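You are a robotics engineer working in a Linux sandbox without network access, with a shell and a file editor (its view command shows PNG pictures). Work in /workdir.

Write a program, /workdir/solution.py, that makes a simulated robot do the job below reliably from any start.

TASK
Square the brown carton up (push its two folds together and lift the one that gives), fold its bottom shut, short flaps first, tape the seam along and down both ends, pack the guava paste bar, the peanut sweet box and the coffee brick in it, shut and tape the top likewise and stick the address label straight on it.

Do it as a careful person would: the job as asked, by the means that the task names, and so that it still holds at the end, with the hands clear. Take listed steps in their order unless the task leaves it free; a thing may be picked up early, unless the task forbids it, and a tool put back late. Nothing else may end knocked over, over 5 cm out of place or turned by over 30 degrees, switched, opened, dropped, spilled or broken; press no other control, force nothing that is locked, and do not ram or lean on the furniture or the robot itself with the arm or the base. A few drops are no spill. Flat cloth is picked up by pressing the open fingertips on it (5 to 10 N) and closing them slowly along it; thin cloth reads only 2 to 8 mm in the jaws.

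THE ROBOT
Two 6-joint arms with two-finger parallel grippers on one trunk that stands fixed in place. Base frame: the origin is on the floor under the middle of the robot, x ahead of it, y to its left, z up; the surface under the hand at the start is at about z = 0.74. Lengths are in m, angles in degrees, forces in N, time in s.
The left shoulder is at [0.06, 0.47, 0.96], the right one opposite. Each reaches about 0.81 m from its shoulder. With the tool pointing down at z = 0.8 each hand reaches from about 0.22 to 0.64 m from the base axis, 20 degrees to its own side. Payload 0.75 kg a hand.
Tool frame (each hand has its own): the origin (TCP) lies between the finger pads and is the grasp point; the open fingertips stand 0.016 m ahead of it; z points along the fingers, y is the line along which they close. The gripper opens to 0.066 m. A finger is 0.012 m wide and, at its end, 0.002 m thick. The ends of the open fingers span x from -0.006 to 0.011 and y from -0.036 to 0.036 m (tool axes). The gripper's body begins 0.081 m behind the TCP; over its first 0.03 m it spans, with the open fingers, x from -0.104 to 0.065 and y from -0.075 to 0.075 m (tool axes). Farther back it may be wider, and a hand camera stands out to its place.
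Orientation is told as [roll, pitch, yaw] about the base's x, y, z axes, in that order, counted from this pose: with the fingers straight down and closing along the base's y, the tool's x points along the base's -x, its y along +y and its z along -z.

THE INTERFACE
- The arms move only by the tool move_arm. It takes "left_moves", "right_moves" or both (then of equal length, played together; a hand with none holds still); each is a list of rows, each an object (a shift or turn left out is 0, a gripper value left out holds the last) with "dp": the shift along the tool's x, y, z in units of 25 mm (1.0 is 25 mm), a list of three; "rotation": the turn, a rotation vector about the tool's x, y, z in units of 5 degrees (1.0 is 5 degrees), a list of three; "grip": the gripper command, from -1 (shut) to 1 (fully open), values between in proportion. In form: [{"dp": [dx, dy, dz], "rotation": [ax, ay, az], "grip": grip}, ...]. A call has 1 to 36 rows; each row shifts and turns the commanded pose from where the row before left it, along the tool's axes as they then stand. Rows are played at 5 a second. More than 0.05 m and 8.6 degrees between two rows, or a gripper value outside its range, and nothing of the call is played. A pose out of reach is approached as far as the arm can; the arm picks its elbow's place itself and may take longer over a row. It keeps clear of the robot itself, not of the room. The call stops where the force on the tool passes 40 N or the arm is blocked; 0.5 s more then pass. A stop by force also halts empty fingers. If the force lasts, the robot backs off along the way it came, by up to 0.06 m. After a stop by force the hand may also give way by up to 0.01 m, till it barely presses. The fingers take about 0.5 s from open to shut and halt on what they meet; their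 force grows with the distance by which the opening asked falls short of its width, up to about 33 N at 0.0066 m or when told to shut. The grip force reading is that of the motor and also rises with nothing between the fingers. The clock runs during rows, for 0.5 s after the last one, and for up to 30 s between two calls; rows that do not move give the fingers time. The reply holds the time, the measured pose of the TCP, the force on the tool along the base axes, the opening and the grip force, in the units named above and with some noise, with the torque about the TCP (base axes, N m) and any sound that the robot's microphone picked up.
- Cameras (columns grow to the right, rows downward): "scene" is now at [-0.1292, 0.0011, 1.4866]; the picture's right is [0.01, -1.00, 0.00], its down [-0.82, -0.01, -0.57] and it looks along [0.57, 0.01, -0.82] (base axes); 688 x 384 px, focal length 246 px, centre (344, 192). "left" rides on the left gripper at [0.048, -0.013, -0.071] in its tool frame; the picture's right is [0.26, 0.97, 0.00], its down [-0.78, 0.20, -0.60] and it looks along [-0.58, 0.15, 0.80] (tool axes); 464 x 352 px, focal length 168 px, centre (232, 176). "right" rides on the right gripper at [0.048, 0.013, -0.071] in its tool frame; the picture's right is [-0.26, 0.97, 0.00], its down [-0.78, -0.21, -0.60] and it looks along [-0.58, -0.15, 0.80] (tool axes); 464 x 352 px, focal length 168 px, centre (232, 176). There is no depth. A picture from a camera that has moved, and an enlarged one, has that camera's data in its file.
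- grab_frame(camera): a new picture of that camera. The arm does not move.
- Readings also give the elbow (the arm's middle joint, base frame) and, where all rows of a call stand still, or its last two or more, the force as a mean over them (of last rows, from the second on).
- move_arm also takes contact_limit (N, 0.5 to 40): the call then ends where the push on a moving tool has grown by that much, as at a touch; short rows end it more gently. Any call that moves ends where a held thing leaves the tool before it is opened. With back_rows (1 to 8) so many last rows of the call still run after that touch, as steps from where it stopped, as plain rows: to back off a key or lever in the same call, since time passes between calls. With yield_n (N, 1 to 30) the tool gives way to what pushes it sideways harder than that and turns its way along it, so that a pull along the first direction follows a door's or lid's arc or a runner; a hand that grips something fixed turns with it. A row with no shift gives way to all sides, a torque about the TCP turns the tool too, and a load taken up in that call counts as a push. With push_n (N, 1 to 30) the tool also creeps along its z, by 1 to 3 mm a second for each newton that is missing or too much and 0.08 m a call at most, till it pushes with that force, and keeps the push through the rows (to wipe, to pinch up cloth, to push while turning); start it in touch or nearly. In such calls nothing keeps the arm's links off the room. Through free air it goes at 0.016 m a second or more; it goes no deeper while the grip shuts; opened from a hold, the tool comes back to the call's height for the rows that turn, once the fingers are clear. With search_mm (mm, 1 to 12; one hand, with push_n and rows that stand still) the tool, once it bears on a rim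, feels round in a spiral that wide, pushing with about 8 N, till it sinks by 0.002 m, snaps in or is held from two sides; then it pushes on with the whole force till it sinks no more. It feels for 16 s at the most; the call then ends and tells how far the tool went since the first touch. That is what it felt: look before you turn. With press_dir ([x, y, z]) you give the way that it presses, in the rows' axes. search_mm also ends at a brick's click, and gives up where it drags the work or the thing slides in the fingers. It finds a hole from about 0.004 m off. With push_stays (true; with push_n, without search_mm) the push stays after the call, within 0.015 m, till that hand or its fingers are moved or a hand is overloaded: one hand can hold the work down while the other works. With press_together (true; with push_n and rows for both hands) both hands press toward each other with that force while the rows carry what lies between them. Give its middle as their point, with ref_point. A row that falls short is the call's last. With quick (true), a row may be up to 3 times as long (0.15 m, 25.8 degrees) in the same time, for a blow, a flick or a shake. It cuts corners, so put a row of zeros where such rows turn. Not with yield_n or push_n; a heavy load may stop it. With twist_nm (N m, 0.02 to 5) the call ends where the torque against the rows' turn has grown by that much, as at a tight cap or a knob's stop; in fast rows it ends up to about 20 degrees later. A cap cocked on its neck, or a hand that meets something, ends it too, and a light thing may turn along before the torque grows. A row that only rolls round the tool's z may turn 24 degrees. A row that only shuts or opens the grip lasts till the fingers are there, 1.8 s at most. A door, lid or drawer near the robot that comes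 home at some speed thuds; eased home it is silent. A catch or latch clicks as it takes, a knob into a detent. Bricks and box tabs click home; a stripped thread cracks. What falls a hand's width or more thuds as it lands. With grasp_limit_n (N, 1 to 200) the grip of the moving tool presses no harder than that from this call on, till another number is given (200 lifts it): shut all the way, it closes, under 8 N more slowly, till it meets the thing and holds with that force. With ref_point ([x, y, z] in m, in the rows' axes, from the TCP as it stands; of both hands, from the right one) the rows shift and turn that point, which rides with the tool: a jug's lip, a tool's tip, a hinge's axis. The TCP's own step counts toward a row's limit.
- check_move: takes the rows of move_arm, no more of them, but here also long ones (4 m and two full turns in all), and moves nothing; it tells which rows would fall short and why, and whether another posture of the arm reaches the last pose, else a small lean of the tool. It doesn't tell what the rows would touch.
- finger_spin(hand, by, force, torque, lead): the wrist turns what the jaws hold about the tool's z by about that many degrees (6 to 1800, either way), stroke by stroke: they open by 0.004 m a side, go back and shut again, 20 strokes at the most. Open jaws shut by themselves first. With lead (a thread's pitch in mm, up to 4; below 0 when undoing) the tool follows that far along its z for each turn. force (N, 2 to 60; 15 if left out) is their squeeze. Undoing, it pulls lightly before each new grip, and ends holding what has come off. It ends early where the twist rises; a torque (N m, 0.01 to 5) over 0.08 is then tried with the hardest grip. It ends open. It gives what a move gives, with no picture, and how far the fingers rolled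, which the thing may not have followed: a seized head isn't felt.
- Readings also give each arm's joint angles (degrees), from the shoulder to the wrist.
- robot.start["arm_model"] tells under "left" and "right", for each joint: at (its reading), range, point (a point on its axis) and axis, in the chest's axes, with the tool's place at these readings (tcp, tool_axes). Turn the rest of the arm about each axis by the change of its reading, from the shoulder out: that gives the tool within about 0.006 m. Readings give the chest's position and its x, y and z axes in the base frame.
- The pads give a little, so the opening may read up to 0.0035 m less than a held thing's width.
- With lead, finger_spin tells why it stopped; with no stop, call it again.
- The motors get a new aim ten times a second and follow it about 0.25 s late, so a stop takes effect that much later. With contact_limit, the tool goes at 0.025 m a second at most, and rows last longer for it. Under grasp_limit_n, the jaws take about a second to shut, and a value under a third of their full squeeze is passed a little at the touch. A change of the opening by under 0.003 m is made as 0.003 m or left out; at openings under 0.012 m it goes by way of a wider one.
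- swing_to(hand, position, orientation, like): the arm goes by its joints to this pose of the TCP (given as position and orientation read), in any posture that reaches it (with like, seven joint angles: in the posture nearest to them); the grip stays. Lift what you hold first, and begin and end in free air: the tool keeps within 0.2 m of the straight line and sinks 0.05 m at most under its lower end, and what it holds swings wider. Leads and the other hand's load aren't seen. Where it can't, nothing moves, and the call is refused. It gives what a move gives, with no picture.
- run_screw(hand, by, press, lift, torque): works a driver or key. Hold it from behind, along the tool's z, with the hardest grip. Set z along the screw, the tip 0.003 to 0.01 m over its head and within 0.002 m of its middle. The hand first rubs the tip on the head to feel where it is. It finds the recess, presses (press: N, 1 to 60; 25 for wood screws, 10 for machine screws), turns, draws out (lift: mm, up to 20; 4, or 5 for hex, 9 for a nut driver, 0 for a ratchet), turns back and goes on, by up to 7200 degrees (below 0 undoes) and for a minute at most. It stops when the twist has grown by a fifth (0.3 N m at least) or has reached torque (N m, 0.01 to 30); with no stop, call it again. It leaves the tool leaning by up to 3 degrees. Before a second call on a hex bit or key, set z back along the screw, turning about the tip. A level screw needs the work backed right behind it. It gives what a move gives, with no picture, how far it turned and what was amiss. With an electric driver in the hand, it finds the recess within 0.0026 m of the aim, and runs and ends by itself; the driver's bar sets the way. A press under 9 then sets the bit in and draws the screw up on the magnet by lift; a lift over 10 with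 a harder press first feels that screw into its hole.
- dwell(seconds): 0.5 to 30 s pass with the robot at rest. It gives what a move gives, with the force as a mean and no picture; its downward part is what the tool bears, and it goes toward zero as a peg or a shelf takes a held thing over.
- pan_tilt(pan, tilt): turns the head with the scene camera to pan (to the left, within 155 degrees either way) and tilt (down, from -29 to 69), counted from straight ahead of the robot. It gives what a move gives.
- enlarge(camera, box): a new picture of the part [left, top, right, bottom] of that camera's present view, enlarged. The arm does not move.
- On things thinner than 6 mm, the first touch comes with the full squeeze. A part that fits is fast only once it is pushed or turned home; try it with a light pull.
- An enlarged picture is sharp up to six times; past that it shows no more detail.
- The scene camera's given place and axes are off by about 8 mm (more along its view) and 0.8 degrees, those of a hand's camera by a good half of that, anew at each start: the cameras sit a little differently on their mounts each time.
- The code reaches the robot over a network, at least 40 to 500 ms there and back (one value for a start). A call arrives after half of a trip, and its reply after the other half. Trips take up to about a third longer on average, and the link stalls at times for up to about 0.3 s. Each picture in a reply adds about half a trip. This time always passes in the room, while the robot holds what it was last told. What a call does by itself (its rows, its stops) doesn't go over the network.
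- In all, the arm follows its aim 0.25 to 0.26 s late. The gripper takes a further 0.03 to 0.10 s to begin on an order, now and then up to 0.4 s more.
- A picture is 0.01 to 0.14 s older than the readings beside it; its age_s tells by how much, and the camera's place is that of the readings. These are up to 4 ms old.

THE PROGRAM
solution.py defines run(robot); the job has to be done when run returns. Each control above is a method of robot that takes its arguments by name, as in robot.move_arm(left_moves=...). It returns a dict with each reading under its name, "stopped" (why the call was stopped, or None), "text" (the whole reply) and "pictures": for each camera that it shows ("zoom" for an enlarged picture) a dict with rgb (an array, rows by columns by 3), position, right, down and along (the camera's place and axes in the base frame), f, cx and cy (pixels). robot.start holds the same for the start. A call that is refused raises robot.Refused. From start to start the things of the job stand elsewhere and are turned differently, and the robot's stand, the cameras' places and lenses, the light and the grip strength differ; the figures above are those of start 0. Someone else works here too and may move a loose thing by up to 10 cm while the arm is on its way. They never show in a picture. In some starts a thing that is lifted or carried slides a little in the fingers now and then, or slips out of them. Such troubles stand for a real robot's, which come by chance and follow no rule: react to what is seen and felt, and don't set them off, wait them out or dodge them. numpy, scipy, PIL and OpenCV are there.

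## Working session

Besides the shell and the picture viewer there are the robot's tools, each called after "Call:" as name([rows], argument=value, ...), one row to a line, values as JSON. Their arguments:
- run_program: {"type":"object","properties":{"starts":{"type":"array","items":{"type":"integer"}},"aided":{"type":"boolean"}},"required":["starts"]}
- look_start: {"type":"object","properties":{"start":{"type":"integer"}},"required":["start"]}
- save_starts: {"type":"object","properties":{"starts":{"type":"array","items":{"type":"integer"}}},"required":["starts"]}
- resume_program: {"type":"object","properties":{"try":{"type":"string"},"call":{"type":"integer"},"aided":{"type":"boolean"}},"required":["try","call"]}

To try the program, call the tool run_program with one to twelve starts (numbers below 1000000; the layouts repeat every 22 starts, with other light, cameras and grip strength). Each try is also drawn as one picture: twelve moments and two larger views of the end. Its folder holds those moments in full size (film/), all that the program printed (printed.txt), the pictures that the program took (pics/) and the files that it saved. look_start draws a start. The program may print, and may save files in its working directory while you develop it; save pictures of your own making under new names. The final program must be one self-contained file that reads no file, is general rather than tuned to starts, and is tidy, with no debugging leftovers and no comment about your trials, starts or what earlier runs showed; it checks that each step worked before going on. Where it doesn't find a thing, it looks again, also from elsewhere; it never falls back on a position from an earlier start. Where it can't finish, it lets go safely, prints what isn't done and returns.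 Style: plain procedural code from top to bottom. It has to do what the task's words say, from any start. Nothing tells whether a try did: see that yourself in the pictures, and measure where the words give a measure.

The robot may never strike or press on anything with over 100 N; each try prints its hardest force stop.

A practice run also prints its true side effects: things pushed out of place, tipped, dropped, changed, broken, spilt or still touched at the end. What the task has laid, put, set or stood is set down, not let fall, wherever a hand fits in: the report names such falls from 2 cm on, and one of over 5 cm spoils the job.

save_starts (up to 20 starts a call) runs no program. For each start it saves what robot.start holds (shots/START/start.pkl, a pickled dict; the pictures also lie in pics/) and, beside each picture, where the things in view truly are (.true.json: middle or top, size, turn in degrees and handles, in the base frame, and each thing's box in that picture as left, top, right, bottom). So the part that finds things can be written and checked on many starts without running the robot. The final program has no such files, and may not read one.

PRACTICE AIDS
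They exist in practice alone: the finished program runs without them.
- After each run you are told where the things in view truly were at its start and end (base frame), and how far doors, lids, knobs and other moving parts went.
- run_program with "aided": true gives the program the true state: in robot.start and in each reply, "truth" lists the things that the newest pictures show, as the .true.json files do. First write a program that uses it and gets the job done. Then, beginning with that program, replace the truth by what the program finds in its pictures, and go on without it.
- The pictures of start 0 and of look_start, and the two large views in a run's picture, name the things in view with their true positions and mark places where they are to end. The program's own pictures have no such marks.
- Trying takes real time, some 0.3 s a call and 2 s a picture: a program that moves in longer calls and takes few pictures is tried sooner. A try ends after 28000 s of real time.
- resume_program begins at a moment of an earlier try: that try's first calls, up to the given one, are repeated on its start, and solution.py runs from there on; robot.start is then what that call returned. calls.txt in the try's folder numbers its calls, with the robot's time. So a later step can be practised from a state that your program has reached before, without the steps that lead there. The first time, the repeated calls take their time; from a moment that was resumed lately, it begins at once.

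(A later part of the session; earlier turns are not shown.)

Call:
run_program(starts=[0,3,4,8,9,10,11,12])

```text
start 0: the program ran to its end; ended at 533 s after 357 calls; force stops 0; side effects: none; picture: runs/169_start0/film.png
truly, at the start (base frame, m): guava paste bar middle [0.307, 0.355, 0.759], turned 1.0 degrees; brown carton inside top [0.405, 0.11, 0.828], turned -90.0 degrees; peanut sweet box middle [0.461, 0.325, 0.759], turned -27.0 degrees; coffee brick middle [0.645, 0.319, 0.761], turned 19.0 degrees; address label middle [0.525, -0.43, 0.815], turned -90.0 degrees; brown carton back bottom flap middle [0.356, -0.06, 0.752], turned to 0.0 degrees (shut 90.0, open 0.0); brown carton front bottom flap middle [0.356, 0.11, 0.742], turned to 0.0 degrees (shut 90.0, open 0.0); brown carton left wall middle [0.45, 0.145, 0.749], turned to 2.0 degrees (shut 90.0, open 0.0); brown carton left bottom flap middle [0.36, 0.145, 0.749], turned to 0.0 degrees (shut 90.0, open 0.0); brown carton back wall middle [0.45, -0.06, 0.752], turned to 178.0 degrees (shut 90.0, open 0.0); brown carton left top flap middle [0.54, 0.145, 0.749], turned to 0.0 degrees (shut 90.0, open 0.0); brown carton front top flap middle [0.544, 0.11, 0.742], turned to 0.0 degrees (shut 90.0, open 0.0); brown carton back top flap middle [0.544, -0.06, 0.752], turned to 0.0 degrees (shut 90.0, open 0.0); red tape gun middle [0.449, -0.276, 0.769], turned 2.0 degrees
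truly, at the end (base frame, m): brown carton middle [0.352, -0.105, 0.876], turned -30.0 degrees; guava paste bar middle [0.307, 0.355, 0.759], turned 1.0 degrees; brown carton inside top [0.396, -0.03, 0.921], turned -30.0 degrees; peanut sweet box middle [0.461, 0.325, 0.759], turned -27.0 degrees; coffee brick middle [0.645, 0.319, 0.761], turned 19.0 degrees; address label middle [0.525, -0.43, 0.815], turned -90.0 degrees; label feeder middle [0.551, -0.43, 0.777], turned -90.0 degrees; red tape gun middle [0.455, -0.278, 0.769], turned 1.0 degrees
truly, parts that move: brown carton back bottom flap turns from 90 (shut) to 0 (open) degrees: 0 at the start, 0 to 90.3 on the way, 90.3 at the end; brown carton front bottom flap turns from 90 (shut) to 0 (open) degrees: 0 at the start, -0.5 to 90.3 on the way, 90.2 at the end; brown carton left wall turns from 90 (shut) to 0 (open) degrees: 2 at the start, 2 to 135 on the way, 90.2 at the end; brown carton left bottom flap turns from 90 (shut) to 0 (open) degrees: 0 at the start, 0 to 141.7 on the way, 90.7 at the end; brown carton back wall turns from 90 (shut) to 0 (open) degrees: 178 at the start, 45 to 178 on the way, 89.8 at the end; brown carton left top flap turns from 90 (shut) to 0 (open) degrees: 0 at the start, 0 to 0 on the way, -0 at the end; brown carton front top flap turns from 90 (shut) to 0 (open) degrees: 0 at the start, 0 to 3.8 on the way, 1 at the end; brown carton back top flap turns from 90 (shut) to 0 (open) degrees: 0 at the start, -0.6 to 1.7 on the way, 0.5 at the end
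ALL DONE 300s
drop at 0.78 call 210
dropped, call 214
TROUBLE #214 322s dropped | tape:1473 dropping:1879
fetch [  0.5782  -0.3153 150.9568] 180
fetch [   0.5372   -0.3121 -166.8045] 180
hold (20, 0) [ 0.6628 -0.3001  0.769 ] [16. 56. 57. -1. 47.  4.]
ALL DONE 532s

start 3: the program ran to its end; ended at 546 s after 309 calls; force stops 0; side effects: none; picture: runs/169_start3/film.png
truly, at the start (base frame, m): brown carton middle [0.436, 0.11, 0.742], turned -96.0 degrees; guava paste bar middle [0.385, 0.406, 0.759], turned 57.0 degrees; brown carton inside top [0.391, 0.114, 0.828], turned -96.0 degrees; peanut sweet box middle [0.532, 0.4, 0.759], turned -79.0 degrees; coffee brick middle [0.676, 0.302, 0.761], turned 1.0 degrees; address label middle [0.487, -0.466, 0.815], turned -85.0 degrees; brown carton back bottom flap middle [0.325, -0.05, 0.752], turned to 0.0 degrees (shut 90.0, open 0.0); brown carton back wall middle [0.418, -0.059, 0.752], turned to 178.0 degrees (shut 90.0, open 0.0); brown carton front bottom flap middle [0.342, 0.119, 0.742], turned to 0.0 degrees (shut 90.0, open 0.0); brown carton back top flap middle [0.512, -0.069, 0.752], turned to 0.0 degrees (shut 90.0, open 0.0); brown carton left bottom flap middle [0.35, 0.154, 0.749], turned to 0.0 degrees (shut 90.0, open 0.0); brown carton left wall middle [0.439, 0.145, 0.749], turned to 2.0 degrees (shut 90.0, open 0.0); brown carton front top flap middle [0.529, 0.1, 0.742], turned to 0.0 degrees (shut 90.0, open 0.0); brown carton left top flap middle [0.529, 0.135, 0.749], turned to 0.0 degrees (shut 90.0, open 0.0); red tape gun middle [0.556, -0.304, 0.769], turned 4.0 degrees
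truly, at the end (base frame, m): brown carton middle [0.35, -0.107, 0.876], turned -31.0 degrees; guava paste bar middle [0.385, 0.406, 0.759], turned 57.0 degrees; brown carton inside top [0.394, -0.033, 0.921], turned -31.0 degrees; peanut sweet box middle [0.532, 0.4, 0.759], turned -79.0 degrees; coffee brick middle [0.676, 0.302, 0.761], turned 1.0 degrees; address label middle [0.487, -0.466, 0.815], turned -85.0 degrees; label feeder middle [0.513, -0.464, 0.777], turned -85.0 degrees
truly, parts that move: brown carton back bottom flap turns from 90 (shut) to 0 (open) degrees: 0 at the start, 0 to 90.4 on the way, 90.3 at the end; brown carton back wall turns from 90 (shut) to 0 (open) degrees: 178 at the start, 45 to 178 on the way, 90.2 at the end; brown carton front bottom flap turns from 90 (shut) to 0 (open) degrees: 0 at the start, -0.2 to 90.3 on the way, 90.2 at the end; brown carton back top flap turns from 90 (shut) to 0 (open) degrees: 0 at the start, -0.9 to 1.7 on the way, -0.2 at the end; brown carton left bottom flap turns from 90 (shut) to 0 (open) degrees: 0 at the start, 0 to 144.1 on the way, 91 at the end; brown carton left wall turns from 90 (shut) to 0 (open) degrees: 2 at the start, 2 to 135 on the way, 89.8 at the end; brown carton front top flap turns from 90 (shut) to 0 (open) degrees: 0 at the start, 0 to 3.2 on the way, 2.1 at the end; brown carton left top flap turns from 90 (shut) to 0 (open) degrees: 0 at the start, 0 to 0 on the way, 0 at the end
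ALL DONE 287s
drop at 0.74 call 174
dropped, call 178
TROUBLE #178 312s dropped | tape:1473 dropping:1879
fetch [  0.6469  -0.3431 170.1444] 180
fetch [  0.5083  -0.3112 165.5415] 180
hold (0, 0) [ 0.6251 -0.3589  0.769 ] [11. 60. 47.  0. 73. 26.]
ALL DONE 545s

start 4: the program ran to its end; ended at 556 s after 365 calls; force stops 0; side effects: none; picture: runs/169_start4/film.png
truly, at the start (base frame, m): guava paste bar middle [0.325, 0.411, 0.759], turned 55.0 degrees; brown carton inside top [0.389, 0.145, 0.828], turned -94.0 degrees; peanut sweet box middle [0.444, 0.364, 0.759], turned -106.0 degrees; coffee brick middle [0.563, 0.363, 0.761], turned 105.0 degrees; address label middle [0.525, -0.43, 0.815], turned -90.0 degrees; brown carton back bottom flap middle [0.329, -0.021, 0.752], turned to 0.0 degrees (shut 90.0, open 0.0); brown carton back wall middle [0.422, -0.027, 0.752], turned to 178.0 degrees (shut 90.0, open 0.0); brown carton front bottom flap middle [0.34, 0.148, 0.742], turned to 0.0 degrees (shut 90.0, open 0.0); brown carton left bottom flap middle [0.346, 0.183, 0.749], turned to 0.0 degrees (shut 90.0, open 0.0); brown carton left wall middle [0.435, 0.177, 0.749], turned to 2.0 degrees (shut 90.0, open 0.0); brown carton back top flap middle [0.516, -0.033, 0.752], turned to 0.0 degrees (shut 90.0, open 0.0); brown carton left top flap middle [0.525, 0.172, 0.749], turned to 0.0 degrees (shut 90.0, open 0.0); red tape gun middle [0.449, -0.276, 0.769], turned 2.0 degrees; brown carton front top flap middle [0.527, 0.136, 0.742], turned to 0.0 degrees (shut 90.0, open 0.0)
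truly, at the end (base frame, m): brown carton middle [0.453, 0.034, 0.876], turned 150.0 degrees; guava paste bar middle [0.325, 0.411, 0.759], turned 55.0 degrees; brown carton inside top [0.41, -0.042, 0.921], turned 150.0 degrees; peanut sweet box middle [0.444, 0.364, 0.759], turned -106.0 degrees; coffee brick middle [0.563, 0.364, 0.761], turned 105.0 degrees; address label middle [0.525, -0.43, 0.815], turned -90.0 degrees; label feeder middle [0.551, -0.43, 0.777], turned -90.0 degrees; red tape gun middle [0.461, -0.277, 0.769], turned 1.0 degrees
truly, parts that move: brown carton back bottom flap turns from 90 (shut) to 0 (open) degrees: 0 at the start, 0 to 90.3 on the way, 90.1 at the end; brown carton back wall turns from 90 (shut) to 0 (open) degrees: 178 at the start, 45 to 178 on the way, 92.3 at the end; brown carton front bottom flap turns from 90 (shut) to 0 (open) degrees: 0 at the start, 0 to 90.3 on the way, 90.3 at the end; brown carton left bottom flap turns from 90 (shut) to 0 (open) degrees: 0 at the start, 0 to 143.3 on the way, 90 at the end; brown carton left wall turns from 90 (shut) to 0 (open) degrees: 2 at the start, 2 to 135 on the way, 87.7 at the end; brown carton back top flap turns from 90 (shut) to 0 (open) degrees: 0 at the start, -1.3 to 1.6 on the way, 1.4 at the end; brown carton left top flap turns from 90 (shut) to 0 (open) degrees: 0 at the start, 0 to 0 on the way, 0 at the end; brown carton front top flap turns from 90 (shut) to 0 (open) degrees: 0 at the start, -1.5 to 3 on the way, -1.5 at the end
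ALL DONE 272s
drop at 0.55 call 193
dropped, call 197
TROUBLE #197 292s dropped | tape:1473 dropping:1879
fetch [  0.458   -0.092  -15.8571] 180
fetch [  0.4653  -0.2478 -18.4893] 180
hold (0, 0) [ 0.3522 -0.192   0.769 ] [  44.   30.  108.    0.   42. -118.]
ALL DONE 555s

start 8: the program ran to its end; ended at 995 s after 699 calls; force stops 0; side effects: none; picture: runs/169_start8/film.png
truly, at the start (base frame, m): guava paste bar middle [0.333, 0.36, 0.759], turned 71.0 degrees; brown carton inside top [0.431, 0.159, 0.828], turned -94.0 degrees; peanut sweet box middle [0.588, 0.356, 0.759], turned 13.0 degrees; coffee brick middle [0.45, 0.427, 0.761], turned -115.0 degrees; address label middle [0.508, -0.48, 0.815], turned -55.0 degrees; brown carton back bottom flap middle [0.369, -0.007, 0.752], turned to 0.0 degrees (shut 90.0, open 0.0); brown carton back wall middle [0.462, -0.014, 0.752], turned to 178.0 degrees (shut 90.0, open 0.0); brown carton left bottom flap middle [0.388, 0.197, 0.749], turned to 0.0 degrees (shut 90.0, open 0.0); brown carton back top flap middle [0.556, -0.021, 0.752], turned to 0.0 degrees (shut 90.0, open 0.0); brown carton left wall middle [0.478, 0.19, 0.749], turned to 2.0 degrees (shut 90.0, open 0.0); brown carton front bottom flap middle [0.382, 0.162, 0.742], turned to 0.0 degrees (shut 90.0, open 0.0); red tape gun middle [0.503, -0.261, 0.769], turned 1.0 degrees; brown carton left top flap middle [0.567, 0.184, 0.749], turned to 0.0 degrees (shut 90.0, open 0.0)
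truly, at the end (base frame, m): brown carton middle [0.376, -0.112, 0.876], turned -24.0 degrees; guava paste bar middle [0.333, 0.36, 0.759], turned 71.0 degrees; brown carton inside top [0.411, -0.033, 0.921], turned -24.0 degrees; peanut sweet box middle [0.588, 0.356, 0.759], turned 13.0 degrees; coffee brick middle [0.45, 0.427, 0.761], turned -115.0 degrees; address label middle [0.508, -0.481, 0.815], turned -55.0 degrees; label feeder middle [0.529, -0.466, 0.777], turned -55.0 degrees
truly, parts that move: brown carton back bottom flap turns from 90 (shut) to 0 (open) degrees: 0 at the start, 0 to 90.4 on the way, 90.4 at the end; brown carton back wall turns from 90 (shut) to 0 (open) degrees: 178 at the start, 45 to 178 on the way, 90.8 at the end; brown carton left bottom flap turns from 90 (shut) to 0 (open) degrees: 0 at the start, 0 to 143.8 on the way, 91.2 at the end; brown carton back top flap turns from 90 (shut) to 0 (open) degrees: 0 at the start, -1.4 to 14.1 on the way, 1 at the end; brown carton left wall turns from 90 (shut) to 0 (open) degrees: 2 at the start, 2 to 135 on the way, 89.2 at the end; brown carton front bottom flap turns from 90 (shut) to 0 (open) degrees: 0 at the start, -0.9 to 90.4 on the way, 90.3 at the end; brown carton left top flap turns from 90 (shut) to 0 (open) degrees: 0 at the start, 0 to 0 on the way, 0 at the end; brown carton front top flap turns from 90 (shut) to 0 (open) degrees: 0 at the start, -19.8 to 3.9 on the way, -8.1 at the end
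ALL DONE 251s
drop at 0.42 call 175
dropped, call 179
TROUBLE #179 271s dropped | tape:1473 dropping:1879
fetch [ 0.5149 -0.0462 62.4929] 180
fetch [ 0.5147 -0.0469 62.1675] 180
fetch [ 0.5147 -0.0467 62.3521] 180
fetch [ 0.5151 -0.0464 62.068 ] 180
TROUBLE #282 380s the tape gun cannot be got at | tape:1466 fetch_gun:1314 clear_gun:1301
fetch [ 0.5156 -0.0463 62.2745] 180
fetch [ 0.5157 -0.0466 62.223 ] 180
fetch [ 0.4722 -0.2893 59.0335] 180
hold (0, 0) [ 0.3933 -0.3878  0.769 ] [ 14.  23. 122.   0.  35. 135.]
TROUBLE #469 643s the tape is not all along the seam and down both ends | tape:1479
TROUBLE #589 824s the tape is not all along the seam and down both ends | tape:1479
ALL DONE 995s

start 9: the program ran to its end; ended at 552 s after 373 calls; force stops 0; side effects: none; picture: runs/169_start9/film.png
truly, at the start (base frame, m): guava paste bar middle [0.417, 0.5, 0.759], turned 121.0 degrees; brown carton inside top [0.443, 0.081, 0.828], turned -89.0 degrees; peanut sweet box middle [0.413, 0.354, 0.759], turned 125.0 degrees; coffee brick middle [0.624, 0.364, 0.761], turned 2.0 degrees; address label middle [0.45, -0.482, 0.815], turned -89.0 degrees; brown carton back bottom flap middle [0.397, -0.09, 0.752], turned to 0.0 degrees (shut 90.0, open 0.0); brown carton back wall middle [0.491, -0.088, 0.752], turned to 178.0 degrees (shut 90.0, open 0.0); brown carton front bottom flap middle [0.394, 0.08, 0.742], turned to 0.0 degrees (shut 90.0, open 0.0); brown carton left bottom flap middle [0.397, 0.115, 0.749], turned to 0.0 degrees (shut 90.0, open 0.0); brown carton back top flap middle [0.585, -0.086, 0.752], turned to 0.0 degrees (shut 90.0, open 0.0); brown carton left wall middle [0.487, 0.117, 0.749], turned to 2.0 degrees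 (shut 90.0, open 0.0); red tape gun middle [0.507, -0.276, 0.769], turned 10.0 degrees; brown carton left top flap middle [0.577, 0.119, 0.749], turned to 0.0 degrees (shut 90.0, open 0.0)
truly, at the end (base frame, m): brown carton middle [0.366, -0.115, 0.876], turned -28.0 degrees; guava paste bar middle [0.417, 0.5, 0.759], turned 121.0 degrees; brown carton inside top [0.408, -0.039, 0.921], turned -28.0 degrees; peanut sweet box middle [0.413, 0.354, 0.759], turned 125.0 degrees; coffee brick middle [0.624, 0.364, 0.761], turned 2.0 degrees; address label middle [0.45, -0.482, 0.815], turned -89.0 degrees; label feeder middle [0.476, -0.482, 0.777], turned -89.0 degrees; red tape gun middle [0.516, -0.28, 0.769], turned 9.0 degrees
truly, parts that move: brown carton back bottom flap turns from 90 (shut) to 0 (open) degrees: 0 at the start, 0 to 90.4 on the way, 90.3 at the end; brown carton back wall turns from 90 (shut) to 0 (open) degrees: 178 at the start, 45 to 178 on the way, 90.7 at the end; brown carton front bottom flap turns from 90 (shut) to 0 (open) degrees: 0 at the start, -1.3 to 90.3 on the way, 90.2 at the end; brown carton left bottom flap turns from 90 (shut) to 0 (open) degrees: 0 at the start, 0 to 143.3 on the way, 91 at the end; brown carton back top flap turns from 90 (shut) to 0 (open) degrees: 0 at the start, -1.3 to 1.4 on the way, -0.6 at the end; brown carton left wall turns from 90 (shut) to 0 (open) degrees: 2 at the start, 2 to 135 on the way, 89.3 at the end; brown carton left top flap turns from 90 (shut) to 0 (open) degrees: 0 at the start, 0 to 0 on the way, 0 at the end; brown carton front top flap turns from 90 (shut) to 0 (open) degrees: 0 at the start, 0 to 7 on the way, 1.5 at the end
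ALL DONE 288s
drop at 0.85 call 224
dropped, call 228
TROUBLE #228 331s dropped | tape:1473 dropping:1879
fetch [  0.6961  -0.2799 140.7235] 0
fetch [  0.5074  -0.295  140.3633] 0
hold (0, 0) [ 0.6145 -0.3617  0.769 ] [  11.   57.   54.    0.   70. -129.]
ALL DONE 552s

start 10: the program ran to its end; ended at 1099 s after 651 calls; force stops 0; side effects: none; picture: runs/169_start10/film.png
truly, at the start (base frame, m): brown carton middle [0.367, 0.118, 0.742], turned -64.0 degrees; guava paste bar middle [0.294, 0.388, 0.759], turned 45.0 degrees; brown carton inside top [0.327, 0.099, 0.828], turned -64.0 degrees; peanut sweet box middle [0.406, 0.364, 0.759], turned -98.0 degrees; coffee brick middle [0.606, 0.372, 0.761], turned 27.0 degrees; address label middle [0.601, -0.431, 0.815], turned -90.0 degrees; brown carton back bottom flap middle [0.359, -0.075, 0.752], turned to 0.0 degrees (shut 90.0, open 0.0); brown carton front bottom flap middle [0.283, 0.077, 0.742], turned to 0.0 degrees (shut 90.0, open 0.0); brown carton left bottom flap middle [0.271, 0.11, 0.749], turned to 0.0 degrees (shut 90.0, open 0.0); brown carton back wall middle [0.443, -0.034, 0.752], turned to 178.0 degrees (shut 90.0, open 0.0); brown carton left wall middle [0.351, 0.15, 0.749], turned to 2.0 degrees (shut 90.0, open 0.0); brown carton left top flap middle [0.432, 0.19, 0.749], turned to 0.0 degrees (shut 90.0, open 0.0); brown carton front top flap middle [0.451, 0.16, 0.742], turned to 0.0 degrees (shut 90.0, open 0.0); brown carton back top flap middle [0.527, 0.008, 0.752], turned to 0.0 degrees (shut 90.0, open 0.0); red tape gun middle [0.383, -0.267, 0.769], turned -6.0 degrees
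truly, at the end (base frame, m): brown carton middle [0.377, -0.112, 0.876], turned -25.0 degrees; guava paste bar middle [0.294, 0.388, 0.759], turned 45.0 degrees; brown carton inside top [0.413, -0.033, 0.921], turned -25.0 degrees; peanut sweet box middle [0.406, 0.364, 0.759], turned -98.0 degrees; coffee brick middle [0.606, 0.372, 0.761], turned 27.0 degrees; address label middle [0.601, -0.431, 0.815], turned -90.0 degrees; red tape gun middle [0.402, -0.301, 0.769], turned -12.0 degrees; label feeder middle [0.627, -0.432, 0.777], turned -90.0 degrees
truly, parts that move: brown carton back bottom flap turns from 90 (shut) to 0 (open) degrees: 0 at the start, 0 to 90.3 on the way, 90.3 at the end; brown carton front bottom flap turns from 90 (shut) to 0 (open) degrees: 0 at the start, -0.4 to 90.3 on the way, 90.1 at the end; brown carton left bottom flap turns from 90 (shut) to 0 (open) degrees: 0 at the start, 0 to 141.5 on the way, 90 at the end; brown carton back wall turns from 90 (shut) to 0 (open) degrees: 178 at the start, 45 to 178 on the way, 92.2 at the end; brown carton left wall turns from 90 (shut) to 0 (open) degrees: 2 at the start, 2 to 135 on the way, 87.8 at the end; brown carton left top flap turns from 90 (shut) to 0 (open) degrees: 0 at the start, 0 to 0.3 on the way, 0.2 at the end; brown carton front top flap turns from 90 (shut) to 0 (open) degrees: 0 at the start, 0 to 2.7 on the way, 1.1 at the end; brown carton back top flap turns from 90 (shut) to 0 (open) degrees: 0 at the start, -3 to 1.3 on the way, -0.1 at the end
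TROUBLE #95 137s a move was cut short (stopped in row 1 (right hand): the arm was blocked (hand on something outside)) | square:923 open_up:896
ALL DONE 388s
drop at 0.39 call 259
dropped, call 263
TROUBLE #263 410s dropped | tape:1473 dropping:1879
fetch [ 0.4678 -0.1398  3.9058] 180
fetch [ 0.455  -0.298  -1.2621] 180
hold (0, 0) [ 0.3304 -0.2782  0.769 ] [  35.   21.  125.    0.   34. -143.]
TROUBLE #400 652s the tape is not all along the seam and down both ends | tape:1479
TROUBLE #482 798s the tape is not all along the seam and down both ends | tape:1479
TROUBLE #562 942s the tape is not all along the seam and down both ends | tape:1479
ALL DONE 1099s

start 11: the program ran to its end; ended at 501 s after 363 calls; force stops 5, the hardest at 40 N; side effects: yd carton is still touched; picture: runs/169_start11/film.png
truly, at the start (base frame, m): guava paste bar middle [0.347, 0.32, 0.759], turned -57.0 degrees; brown carton inside top [0.394, 0.102, 0.828], turned -99.0 degrees; peanut sweet box middle [0.452, 0.329, 0.759], turned 97.0 degrees; coffee brick middle [0.564, 0.356, 0.761], turned -80.0 degrees; address label middle [0.635, -0.432, 0.815], turned -101.0 degrees; brown carton left bottom flap middle [0.355, 0.144, 0.749], turned to 0.0 degrees (shut 90.0, open 0.0); brown carton left wall middle [0.444, 0.129, 0.749], turned to 2.0 degrees (shut 90.0, open 0.0); brown carton front bottom flap middle [0.346, 0.11, 0.742], turned to 0.0 degrees (shut 90.0, open 0.0); brown carton back bottom flap middle [0.318, -0.058, 0.752], turned to 0.0 degrees (shut 90.0, open 0.0); brown carton left top flap middle [0.533, 0.114, 0.749], turned to 0.0 degrees (shut 90.0, open 0.0); brown carton front top flap middle [0.531, 0.079, 0.742], turned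 to 0.0 degrees (shut 90.0, open 0.0); brown carton back wall middle [0.411, -0.073, 0.752], turned to 178.0 degrees (shut 90.0, open 0.0); brown carton back top flap middle [0.503, -0.089, 0.752], turned to 0.0 degrees (shut 90.0, open 0.0); leaflet middle [0.723, 0.114, 0.873], turned -89.0 degrees; red tape gun middle [0.427, -0.281, 0.769], turned 2.0 degrees
truly, at the end (base frame, m): brown carton middle [0.425, 0.005, 0.876], turned -26.0 degrees; guava paste bar middle [0.347, 0.32, 0.759], turned -57.0 degrees; peanut sweet box middle [0.452, 0.329, 0.759], turned 97.0 degrees; coffee brick middle [0.564, 0.356, 0.761], turned -80.0 degrees; brown carton front top flap middle [0.425, 0.004, 0.783], turned to -1.4 degrees (shut 90.0, open 0.0); red tape gun middle [0.484, -0.258, 0.767], turned -77.0 degrees; brown carton right bottom flap middle [0.534, 0.049, 0.925], turned to 87.5 degrees (shut 90.0, open 0.0); brown carton front bottom flap middle [0.44, 0.036, 0.954], turned to 52.3 degrees (shut 90.0, open 0.0); brown carton left bottom flap middle [0.392, 0.118, 0.925], turned to 87.5 degrees (shut 90.0, open 0.0); brown carton back bottom flap middle [0.486, 0.131, 0.954], turned to 51.8 degrees (shut 90.0, open 0.0); brown carton back top flap middle [0.501, 0.161, 0.783], turned to 0.3 degrees (shut 90.0, open 0.0); brown carton back wall middle [0.501, 0.162, 0.876], turned to 90.1 degrees (shut 90.0, open 0.0); brown carton left top flap middle [0.353, 0.136, 0.787], turned to 0.0 degrees (shut 90.0, open 0.0); brown carton left wall middle [0.353, 0.136, 0.876], turned to 89.9 degrees (shut 90.0, open 0.0); leaflet middle [0.741, 0.121, 0.873], turned -84.0 degrees; label feeder middle [0.661, -0.437, 0.777], turned -101.0 degrees
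truly, parts that move: brown carton left bottom flap turns from 90 (shut) to 0 (open) degrees: 0 at the start, 0 to 143.8 on the way, 87.5 at the end; brown carton left wall turns from 90 (shut) to 0 (open) degrees: 2 at the start, 2 to 135 on the way, 89.9 at the end; brown carton front bottom flap turns from 90 (shut) to 0 (open) degrees: 0 at the start, 0 to 90.3 on the way, 52.3 at the end; brown carton back bottom flap turns from 90 (shut) to 0 (open) degrees: 0 at the start, 0 to 90.3 on the way, 51.8 at the end; brown carton left top flap turns from 90 (shut) to 0 (open) degrees: 0 at the start, 0 to 0 on the way, 0 at the end; brown carton front top flap turns from 90 (shut) to 0 (open) degrees: 0 at the start, -6.4 to 2.5 on the way, -1.4 at the end; brown carton back wall turns from 90 (shut) to 0 (open) degrees: 178 at the start, 45 to 178 on the way, 90.1 at the end; brown carton back top flap turns from 90 (shut) to 0 (open) degrees: 0 at the start, -1.2 to 4.1 on the way, 0.3 at the end
ALL DONE 318s
drop at 0.65 call 209
dropped, call 213
TROUBLE #213 342s dropped | tape:1473 dropping:1879
fetch [  0.6109  -0.1777 -90.1964] 180
fetch [  0.4849  -0.2579 -62.0574] 180
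fetch [  0.4915  -0.2534 -72.7701] 180
hold (0, 0) [ 0.4707 -0.129   0.769 ] [ 40.  50.  68.   0.  62. -68.]
TROUBLE #291 425s a move was cut short (stopped in row 4 (right hand): the force on the tool passed its limit at 40 N (the readings are from after the stop)) | tape:1466 fetch_gun:1323
fetch [  0.4913  -0.2534 -72.7693] 180
hold (0, 0) [ 0.4705 -0.129   0.769 ] [ 40.  50.  68.   0.  62. -68.]
TROUBLE #304 438s a move was cut short (stopped in row 4 (right hand): the force on the tool passed its limit at 40 N (the readings are from after the stop)) | tape:1466 fetch_gun:1323
fetch [  0.4916  -0.2534 -72.7298] 180
hold (0, 0) [ 0.4707 -0.129   0.769 ] [ 40.  50.  68.   0.  62. -68.]
TROUBLE #317 450s a move was cut short (stopped in row 4 (right hand): the force on the tool passed its limit at 40 N (the readings are from after the stop)) | tape:1466 fetch_gun:1323
fetch [  0.4915  -0.2528 -72.7153] 180
fetch [  0.4915  -0.2528 -72.7917] 180
hold (0, 0) [ 0.4707 -0.1283  0.769 ] [ 40.  50.  68.   0.  63. -67.]
TROUBLE #350 488s a move was cut short (stopped in row 4 (right hand): the force on the tool passed its limit at 40 N (the readings are from after the stop)) | tape:1466 fetch_gun:1323
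fetch [  0.4914  -0.2528 -72.7654] 180
hold (0, 0) [ 0.4706 -0.1284  0.769 ] [ 40.  50.  68.   0.  63. -67.]
ABORT step 5 Trouble('a move was cut short (stopped in row 4 (right hand): the force on the tool passed its limit at 40 N (the readings are from after the stop))') tape:1466 fetch_gun:1323

start 12: the program ran to its end; ended at 659 s after 458 calls; force stops 1, the hardest at 40 N; side effects: none; picture: runs/169_start12/film.png
truly, at the start (base frame, m): guava paste bar middle [0.324, 0.396, 0.759], turned -70.0 degrees; brown carton inside top [0.422, 0.143, 0.828], turned -115.0 degrees; peanut sweet box middle [0.518, 0.358, 0.759], turned -118.0 degrees; coffee brick middle [0.649, 0.38, 0.761], turned 68.0 degrees; address label middle [0.481, -0.452, 0.815], turned -85.0 degrees; brown carton left bottom flap middle [0.395, 0.194, 0.749], turned to 0.0 degrees (shut 90.0, open 0.0); brown carton back bottom flap middle [0.305, 0.01, 0.752], turned to 0.0 degrees (shut 90.0, open 0.0); brown carton front bottom flap middle [0.377, 0.164, 0.742], turned to 0.0 degrees (shut 90.0, open 0.0); brown carton left wall middle [0.477, 0.156, 0.749], turned to 2.0 degrees (shut 90.0, open 0.0); brown carton back wall middle [0.39, -0.03, 0.752], turned to 178.0 degrees (shut 90.0, open 0.0); brown carton left top flap middle [0.558, 0.118, 0.749], turned to 0.0 degrees (shut 90.0, open 0.0); brown carton back top flap middle [0.476, -0.07, 0.752], turned to 0.0 degrees (shut 90.0, open 0.0); brown carton front top flap middle [0.547, 0.084, 0.742], turned to 0.0 degrees (shut 90.0, open 0.0); leaflet middle [0.72, 0.053, 0.873], turned -96.0 degrees
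truly, at the end (base frame, m): brown carton middle [0.417, 0.002, 0.876], turned -20.0 degrees; guava paste bar middle [0.324, 0.396, 0.759], turned -70.0 degrees; peanut sweet box middle [0.518, 0.358, 0.759], turned -118.0 degrees; coffee brick middle [0.649, 0.38, 0.761], turned 68.0 degrees; address label middle [0.481, -0.452, 0.815], turned -85.0 degrees; brown carton left wall middle [0.334, 0.126, 0.876], turned to 89.3 degrees (shut 90.0, open 0.0); brown carton left top flap middle [0.334, 0.126, 0.787], turned to 0.0 degrees (shut 90.0, open 0.0); brown carton right wall middle [0.562, 0.041, 0.876], turned to 89.3 degrees (shut 90.0, open 0.0); brown carton right top flap middle [0.561, 0.041, 0.787], turned to 1.3 degrees (shut 90.0, open 0.0); brown carton back wall middle [0.479, 0.164, 0.876], turned to 90.7 degrees (shut 90.0, open 0.0); brown carton left bottom flap middle [0.374, 0.11, 0.925], turned to 87.9 degrees (shut 90.0, open 0.0); brown carton back top flap middle [0.479, 0.164, 0.783], turned to 0.7 degrees (shut 90.0, open 0.0); brown carton right bottom flap middle [0.522, 0.056, 0.925], turned to 87.9 degrees (shut 90.0, open 0.0); brown carton front top flap middle [0.417, 0.001, 0.783], turned to -1.4 degrees (shut 90.0, open 0.0); brown carton back bottom flap middle [0.467, 0.132, 0.954], turned to 51.7 degrees (shut 90.0, open 0.0); brown carton front bottom flap middle [0.429, 0.034, 0.954], turned to 51.7 degrees (shut 90.0, open 0.0)
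truly, parts that move: brown carton left bottom flap turns from 90 (shut) to 0 (open) degrees: 0 at the start, 0 to 143.7 on the way, 87.9 at the end; brown carton back bottom flap turns from 90 (shut) to 0 (open) degrees: 0 at the start, 0 to 90.3 on the way, 51.7 at the end; brown carton front bottom flap turns from 90 (shut) to 0 (open) degrees: 0 at the start, -0.3 to 90.3 on the way, 51.7 at the end; brown carton left wall turns from 90 (shut) to 0 (open) degrees: 2 at the start, 2 to 135 on the way, 89.3 at the end; brown carton back wall turns from 90 (shut) to 0 (open) degrees: 178 at the start, 45 to 178 on the way, 90.7 at the end; brown carton left top flap turns from 90 (shut) to 0 (open) degrees: 0 at the start, 0 to 0 on the way, 0 at the end; brown carton back top flap turns from 90 (shut) to 0 (open) degrees: 0 at the start, -0.7 to 1.9 on the way, 0.7 at the end; brown carton front top flap turns from 90 (shut) to 0 (open) degrees: 0 at the start, -13.8 to 2.4 on the way, -1.4 at the end
ALL DONE 308s
drop at 0.57 call 210
dropped, call 214
TROUBLE #214 330s dropped | tape:1473 dropping:1879
fetch [  0.5504  -0.1231 170.4362] 90
fetch [   0.5021   -0.1906 -118.399 ] 0
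fetch [   0.5061   -0.1912 -124.6961] 0
hold (-20, 0) [ 0.5633 -0.0788  0.769 ] [ 36.  60.  50.   8.  52. 156.]
TROUBLE #281 398s a move was cut short (stopped in row 3 (right hand): the force on the tool passed its limit at 40 N (the readings are from after the stop)) | tape:1466 fetch_gun:1323
fetch [   0.5062   -0.1911 -124.3617] 0
fetch [   0.506    -0.1911 -124.6393] 0
hold (-20, 0) [ 0.5631 -0.0785  0.769 ] [ 36.  60.  50.   8.  52. 156.]
TROUBLE #339 482s a move was cut short (right hand out of reach, approached as far as the arm can) | tape:1467 carry:1008
fetch [ 0.4309 -0.2607 -0.5856] 0
hold (0, 0) [ 0.3057 -0.2764  0.769 ] [ 38.  19. 129.   0.  32.  39.]
TROUBLE #378 541s a move was cut short (right hand out of reach, approached as far as the arm can) | tape:1467 carry:1008
fetch [ 0.4252 -0.2622 -0.363 ] 0
hold (0, 0) [ 0.3001 -0.2784  0.769 ] [ 39.  18. 130.   0.  31.  39.]
TROUBLE #418 601s a move was cut short (right hand out of reach, approached as far as the arm can) | tape:1467 carry:1008
fetch [ 0.4244 -0.2623 -0.813 ] 0
hold (0, 0) [ 0.2992 -0.2776  0.769 ] [ 39.  18. 130.   0.  31.  40.]
ABORT step 5 Trouble('a move was cut short (right hand out of reach, approached as far as the arm can)') tape:1467 carry:1008
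```

```bash
cd /workdir/dev; sed -n 1006,1009p ../runs/169_start12/solution.py; grep -n "reach" ../runs/169_start12/log.txt | cut -c1-330 | head; grep -A3 "^hold" ../runs/169_start12/log.txt | tail -1;  grep "seen brown5" ../runs/169_start12/log.txt | tail -2; sed -n 44,60p turn.py; for s in 8 10; do echo S$s; sed -n '/dropped, call/,$p' ../runs/169_start$s/log.txt | grep "  gun \|  tape\|  seam\|  slant\|TROUBLE\|ongun\|dragged" | cut -c1-190; done
```

```text
        move(**drawn_back(cage(start, diagonal, 0.01), 0.06), grips=both(1))
        carton_stays()
        move(**cage(start, diagonal, 0.01), speed=0.05)
        learn(*HANDS)
152:  !reach right [ 0.5579 -0.0939  0.8879] [ 24.  70.  16.  46.  92. -86.]
154:  !reach right [ 0.5523 -0.0729  0.8675] [ 26.  72.  16.  46.  89. -86.]
155:[('right hand out of reach, approached as far as the arm can', 'row 5 (row 5: joint 2 at its end (1 is at the shoulder); short by 0.01 m and 0.0 degrees)')]
156:  stop: right hand out of reach, approached as far as the arm can
157:TROUBLE #339 482s a move was cut short (right hand out of reach, approached as far as the arm can) | tape:1467 carry:1008
159:  !reach right [ 0.557  -0.0948  0.8909] [ 24.  67.  21.  46.  90. -88.]
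173:  !reach right [ 0.5578 -0.0942  0.888 ] [ 24.  70.  16.  46.  92. -86.]
175:  !reach right [ 0.5519 -0.0733  0.8675] [ 26.  72.  16.  46.  89. -86.]
176:[('right hand out of reach, approached as far as the arm can', 'row 6 (row 6: joint 2 at its end (1 is at the shoulder); short by 0.011 m and 0.0 degrees)')]
177:  stop: right hand out of reach, approached as far as the arm can
hanging 624s |r 297 -279 1087 lag 1,0,2 F-2,-1,-8 w21.7  
   seen brown5 scene [458  79  70] moved [0 0 0] vis 0.93 col 0.99 spilt 0.11
   seen brown5 scene [458  79  70] moved [0 0 0] vis 0.93 col 0.99 spilt 0.11

def cage(x, diagonal, out):
    """Both hands' open jaws round opposite corners of the carton; on diagonal 1 the left hand has the farther one."""
    poses = {}
    for h in HANDS:
        n, e = diagonal * SIDE[h] * along(x[2]), SIDE[h] * along(x[2] + 90)
        tilt, ease = (56, 0.2) if diagonal == SIDE[h] else (46, 0.3)
        azimuth = heading(-n - e) + 18 * diagonal - ease * x[2]
        corner, across = V(*x[:2], TABLE + 0.082) + (0.0885 + out) * n + (0.1235 + out) * e, along(azimuth + 90)
        poses[h] = poke(corner - 0.033 * (abs(across @ n) * n + abs(across @ e) * e), azimuth, tilt)
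    return poses


def drawn_back(poses, d):
    return {h: back(pose, d) for h, pose in poses.items()}


S8
TROUBLE #179 271s dropped | tape:1473 dropping:1879
ongun 290s |r 526 -38 861 lag -1,6,-36 F-0,-3,12  
dragged 297s |r 461 -274 774 lag 18,6,51 F9,2,-5  
ongun 316s |r 526 -37 861 lag -1,5,-36 F0,-3,12  
dragged 323s |r 463 -274 773 lag 16,6,52 F9,1,-5  
ongun 342s |r 525 -37 861 lag -0,5,-35 F-4,-4,12  
dragged 349s |r 464 -274 774 lag 14,6,51 F9,2,-5  
ongun 368s |r 525 -35 857 lag 0,3,-31 F1,-1,12  
dragged 375s |r 463 -272 770 lag 15,4,55 F8,2,-5  
TROUBLE #282 380s the tape gun cannot be got at | tape:1466 fetch_gun:1314 clear_gun:1301
ongun 395s |r 526 -34 856 lag -1,3,-31 F-2,-4,11  
dragged 402s |r 465 -270 769 lag 13,2,56 F9,3,-5  
ongun 421s |r 520 -30 817 lag 6,-2,9 F-4,-3,11  
dragged 428s |r 483 -269 817 lag -4,1,9 F11,2,11  
   slant 20
   seam [ 0.007 -1.6  ] 0.4
   gun [ 4.192 -0.241 -1.982 -0.309 -0.372  0.854] [0.846 0.91  0.081]
   tape [ 0.302  0.285  0.273  0.272  0.28  -0.026 -0.011 -0.012 -0.024 -0.01  -0.016 -0.008 -0.013 -0.008]
TROUBLE #469 643s the tape is not all along the seam and down both ends | tape:1479
   tape [ 0.298  0.284  0.277  0.277  0.275 -0.041 -0.026 -0.022 -0.021 -0.003 -0.023 -0.014 -0.003 -0.002]
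   slant 20
   seam [ 0.007 -1.2  ] 0.14484866
   gun [ 3.384 -0.806 -0.861 -0.666 -1.029  0.728] [0.853 0.905 0.081]
   tape [ 0.294  0.282  0.276  0.27   0.278 -0.026 -0.012 -0.012 -0.012 -0.007 -0.017 -0.006 -0.017 -0.01 ]
TROUBLE #589 824s the tape is not all along the seam and down both ends | tape:1479
   tape [ 0.297  0.282  0.279  0.274  0.276 -0.032 -0.021 -0.019 -0.021 -0.006 -0.025 -0.013 -0.002  0.006]
   slant 20
   seam [ 0.007 -1.6  ] 0.14499335
   gun [ 4.84  -0.15  -1.587 -0.588 -0.408  0.723] [0.843 0.903 0.08 ]
   tape [0.298 0.28  0.278 0.271 0.272 0.267 0.283 0.278 0.273 0.274 0.273 0.283 0.401 0.395]
   tape [0.184 0.166]
S10
TROUBLE #263 410s dropped | tape:1473 dropping:1879
ongun 426s |r 498 -140 815 lag -6,-6,10 F0,-1,12  
dragged 431s |r 487 -302 815 lag -8,-10,10 F8,4,12  
   slant 20
   seam [-0.002 -0.8  ] 0.385235
   gun [ 3.055  0.011  0.153 -0.885 -2.866  0.872] [0.855 0.9   0.095]
   tape [-0.017  0.269  0.279  0.274  0.276  0.291  0.273  0.279  0.274  0.261  0.259  0.272  0.228  0.358]
TROUBLE #400 652s the tape is not all along the seam and down both ends | tape:1479
   tape [-0.014  0.284  0.28   0.271  0.268  0.276  0.268  0.274  0.269  0.271  0.274  0.269  0.229  0.343]
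   slant 20
   seam [ 0.004 -4.   ] 0.009770069
   gun [ 3.69  -0.028  0.357 -0.653 -2.665  0.928] [0.857 0.906 0.097]
   tape [0.003 0.268 0.275 0.275 0.268 0.275 0.269 0.274 0.268 0.266 0.263 0.273 0.237 0.344]
TROUBLE #482 798s the tape is not all along the seam and down both ends | tape:1479
   tape [-0.017  0.271  0.26   0.266  0.267  0.277  0.274  0.271  0.267  0.274  0.267  0.269  0.224  0.345]
   slant 20
   seam [-0.01 -2.  ] 0.0121280905
   gun [ 4.243  0.033 -0.853 -0.816 -1.854  0.851] [0.857 0.908 0.102]
   tape [0.003 0.277 0.272 0.274 0.283 0.276 0.267 0.268 0.273 0.265 0.264 0.273 0.242 0.343]
TROUBLE #562 942s the tape is not all along the seam and down both ends | tape:1479
   tape [0.007 0.274 0.278 0.268 0.279 0.283 0.271 0.277 0.269 0.27  0.269 0.275 0.221 0.349]
   slant 20
   seam [ 0.002 -4.   ] 0.012600365
   gun [ 2.801 -0.032 -1.667 -0.616 -2.077  0.936] [0.855 0.906 0.102]
   tape [0.186 0.286 0.266 0.27  0.271 0.278 0.275 0.285 0.269 0.269 0.267 0.268 0.227 0.329]
   tape [0.226 0.18 ]
```

```bash
cd /workdir/dev; ls; wc -l core.py cam.py see.py cal.py things.py sq.py turn.py flap.py tape.py pack.py label.py job.py; cat turn.py
```

```text
all.py
cal.py
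cal_start4.pkl
cal_start5.pkl
cam.py
chk.py
core.py
cv1.py
dbg.py
dry.py
e41.py
e42.py
e43.py
e44.py
e45.py
e46.py
e50.py
e51.py
e52.py
e53.py
e_res.py
e_t.py
final.py
flap.py
insp.py
job.py
k16.py
k18.py
k19.py
k20.py
k21.py
k22.py
k23.py
k24.py
k25.py
k26.py
k27.py
k30.py
k31.py
k32.py
k33.py
k34.py
k35.py
k36.py
k37.py
k38.py
k40.py
k41.py
k42.py
k43.py
k50.py
k51.py
k52.py
k53.py
k54.py
k60.py
k61.py
k62.py
k63.py
k64.py
k65.py
k70.py
k71.py
k72.py
k73.py
k74.py
k80.py
k81.py
k82.py
k83.py
k84.py
k85.py
k86.py
k87.py
k88.py
k89.py
k90.py
k91.py
k92.py
k93.py
k94.py
k95.py
k96.py
k97.py
k98.py
k99.py
label.py
last.sh
lay.py
layouts.json
lg.sh
look.py
marg.py
mk.sh
mont.py
off.py
old
ov.py
pack.py
rect.py
res.sh
see.py
sq.py
sub.py
tape.py
things.py
tp.py
turn.py
x1.py
x10.py
x11.py
x12.py
x13.py
x14.py
x2.py
x3.py
x4.py
x5.py
x6.py
x7.py
x8.py
x9.py
  398 core.py
   56 cam.py
   95 see.py
   86 cal.py
  131 things.py
  162 sq.py
  119 turn.py
  108 flap.py
  324 tape.py
  129 pack.py
   97 label.py
   33 job.py
 1738 total


# ---------------------------------------------------------------- standing the carton up, moving it and turning it over

SQUARE_ON, TAPING, ASIDE, LABELLING = V(0.42, 0.0, 0), V(0.41, -0.04, 63), V(0.45, 0.06, 63), V(0.44, -0.04, 68)


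def tip_up(x):
    """Take the lying carton between level hands and stand it on its top flaps."""
    def hands(t, gap, reach=0.1235):
        pitch, yaw = 90 * t, x[2] * (1 - t)
        a, v = np.radians(pitch), along(yaw + 90)
        middle = c + t * (MIDDLE - c) + (0.136 * np.sin(a) + 0.0885 * np.cos(a) + gap) * Z
        point, up = middle + rot(v, pitch) @ (0.04 * Z) + 0.0022 * (x[3] - 90) * v, -rot(v, pitch - 45) @ Z
        return {h: tip(point + SIDE[h] * reach * v, frame(-SIDE[h] * v, np.cross(-SIDE[h] * v, up))) for h in HANDS}
    def clamped(*way, **options):
        move(**{h: [hands(*w)[h] for w in way] for h in HANDS}, push_n=10, press_together=True,
             push={h: -10 * SIDE[h] * along(x[2] * (1 - way[-1][0]) + 90) for h in HANDS}, **options); sh('clamp',*HANDS,a=True)
        require(0.26 < np.linalg.norm(now('left')[0] - now('right')[0]) < 0.295, 'the carton is not between the hands')
    c = V(*x[:2], TABLE)
    for h in HANDS:
        swing(h, hands(0, 0.17, 0.22)[h], V(0, 0, 0, SIDE[h] * 80, 0, 0))
    move(**hands(0, 0.03, 0.165), grips=both(0.8))
    stays(tube, x, 0.8, trust=400)
    move(**hands(0, 0, 0.145), speed=0.05, hold=1)
    learn(*HANDS)
    move(**hands(0, 0, 0.128), speed=0.04, hold=1)
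    clamped((0, 0), speed=0.005, hold=8)
    clamped((0, 0.025), speed=0.04)
    clamped(*[(k / 6, 0.025) for k in range(1, 7)], speed=0.06, turn=25); snap('stand')
    clamped((1, -0.002), speed=0.03, hold=2)
    for h in HANDS:
        settle(h, -10 * SIDE[h] * Y)
    move(**{h: back(now(h), 0.015) for h in HANDS}, push=both(0 * Z), speed=0.02)
    move(**hands(1, 0.1, 0.26))
    S.update(carton=SQUARE_ON, rim=INVERTED, short=0, near=0, far=0)


def stand():
    if 'carton' not in S:
        tip_up(square())
    find_carton()


def cage(x, diagonal, out):
    """Both hands' open jaws round opposite corners of the carton; on diagonal 1 the left hand has the farther one."""
    poses = {}
    for h in HANDS:
        n, e = diagonal * SIDE[h] * along(x[2]), SIDE[h] * along(x[2] + 90)
        tilt, ease = (56, 0.2) if diagonal == SIDE[h] else (46, 0.3)
        azimuth = heading(-n - e) + 18 * diagonal - ease * x[2]
        corner, across = V(*x[:2], TABLE + 0.082) + (0.0885 + out) * n + (0.1235 + out) * e, along(azimuth + 90)
        poses[h] = poke(corner - 0.033 * (abs(across @ n) * n + abs(across @ e) * e), azimuth, tilt)
    return poses


def drawn_back(poses, d):
    return {h: back(pose, d) for h, pose in poses.items()}


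def stands_at(goal):
    m, yaw = find_carton()
    return np.linalg.norm((goal - m)[:2]) < 0.018 and abs(goal[2] - yaw) < 6


def carry(goal):
    """Slide and turn the standing carton to the goal, unless it is there. Returns its middle and turn."""
    def spare(diagonal):
        return min(margin(h, pose) for d in (0, 0.1) for h, pose in drawn_back(cage(start, diagonal, 0.01), d).items())
    for _ in range(5):
        if stands_at(goal):
            return carton_place()
        start = S['carton']
        diagonal = 1 if spare(1) > min(spare(-1), -3) else -1
        end = goal + np.clip(goal[2] - start[2], -5, 0) * Z if diagonal > 0 else V(0.405, 0, 6)
        for h, pose in drawn_back(cage(start, diagonal, 0.01), 0.1).items():
            swing(h, pose)
        move(**drawn_back(cage(start, diagonal, 0.01), 0.06), grips=both(1))
        carton_stays()
        move(**cage(start, diagonal, 0.01), speed=0.05)
        learn(*HANDS)
        move(**{h: [cage(x, diagonal, 0.004)[h] for x in np.linspace(start, end, 7)] for h in HANDS}, speed=0.06, hold=1)
        S['carton'] = end
        arrive(*HANDS); sh('carried',*HANDS,a=True)
        move(**drawn_back(cage(end, diagonal, 0.01), 0.04))
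        withdraw()
    raise Trouble('the carton does not go where it should')


def flip():
    """Turn the taped carton over about its diagonal, with open jaws wedged on two opposite corners."""
    def hands(middle, height, diagonal, turn, slant, out=0.0):
        poses = {}
        for h, roll in (('left', turn - 18), ('right', 180 - turn)):
            R = aim(diagonal + 90 * (1 + SIDE[h]), 90, roll) @ rot(Y, slant * np.sign(np.cos(np.radians(roll))))
            poses[h] = tip(middle + height * Z + SIDE[h] * (0.1226 + out) * along(diagonal), R)
        return poses
    def carried(*way, **options):
        move(**{h: [hands(*w)[h] for w in way] for h in HANDS}, push={h: -8.5 * SIDE[h] * along(way[-1][2]) for h in HANDS}, **options); sh('flip',*HANDS,a=True)
        require(abs((lag('left') - lag('right')) @ along(way[-1][2])) < 0.04, 'the carton is not between the hands')
    m, yaw = carry(TAPING)
    ready = hands(m, 0.105, yaw + 60, 0, 38, 0.012)
    for h, near in (('left', np.zeros(6)), ('right', V(0, 0, 0, 55, 0, 60))):
        swing(h, back(ready[h], 0.13), near)
    move(**drawn_back(ready, 0.05), grips=both(1), speed=0.1)
    carton_stays()
    move(**ready, speed=0.04)
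    learn(*HANDS)
    move(**hands(m, 0.105, yaw + 60, 0, 38, 0.003), speed=0.03)
    carried((m, 0.105, yaw + 60, 0, 38), hold=8); snap('caged')
    carried((m, 0.14, yaw + 60, 0, 34), speed=0.04)
    carried((MIDDLE, 0.2, 112, 0, 0), speed=0.06, turn=25)
    carried(*[(MIDDLE, 0.2, 112, a, 0) for a in range(30, 181, 30)], turn=30); snap('flipped')
    carried((MIDDLE, 0.12, 120, 180, 34), speed=0.06, turn=25)
    carried((MIDDLE, 0.08, 120, 180, 38), speed=0.03, hold=2)
    move(**hands(MIDDLE, 0.08, 120, 180, 38, 0.012), push=both(0 * Z), speed=0.01)
    withdraw()
    S.update(carton=SQUARE_ON, rim=UPRIGHT, short=0, near=0, far=0)
    find_carton()
```

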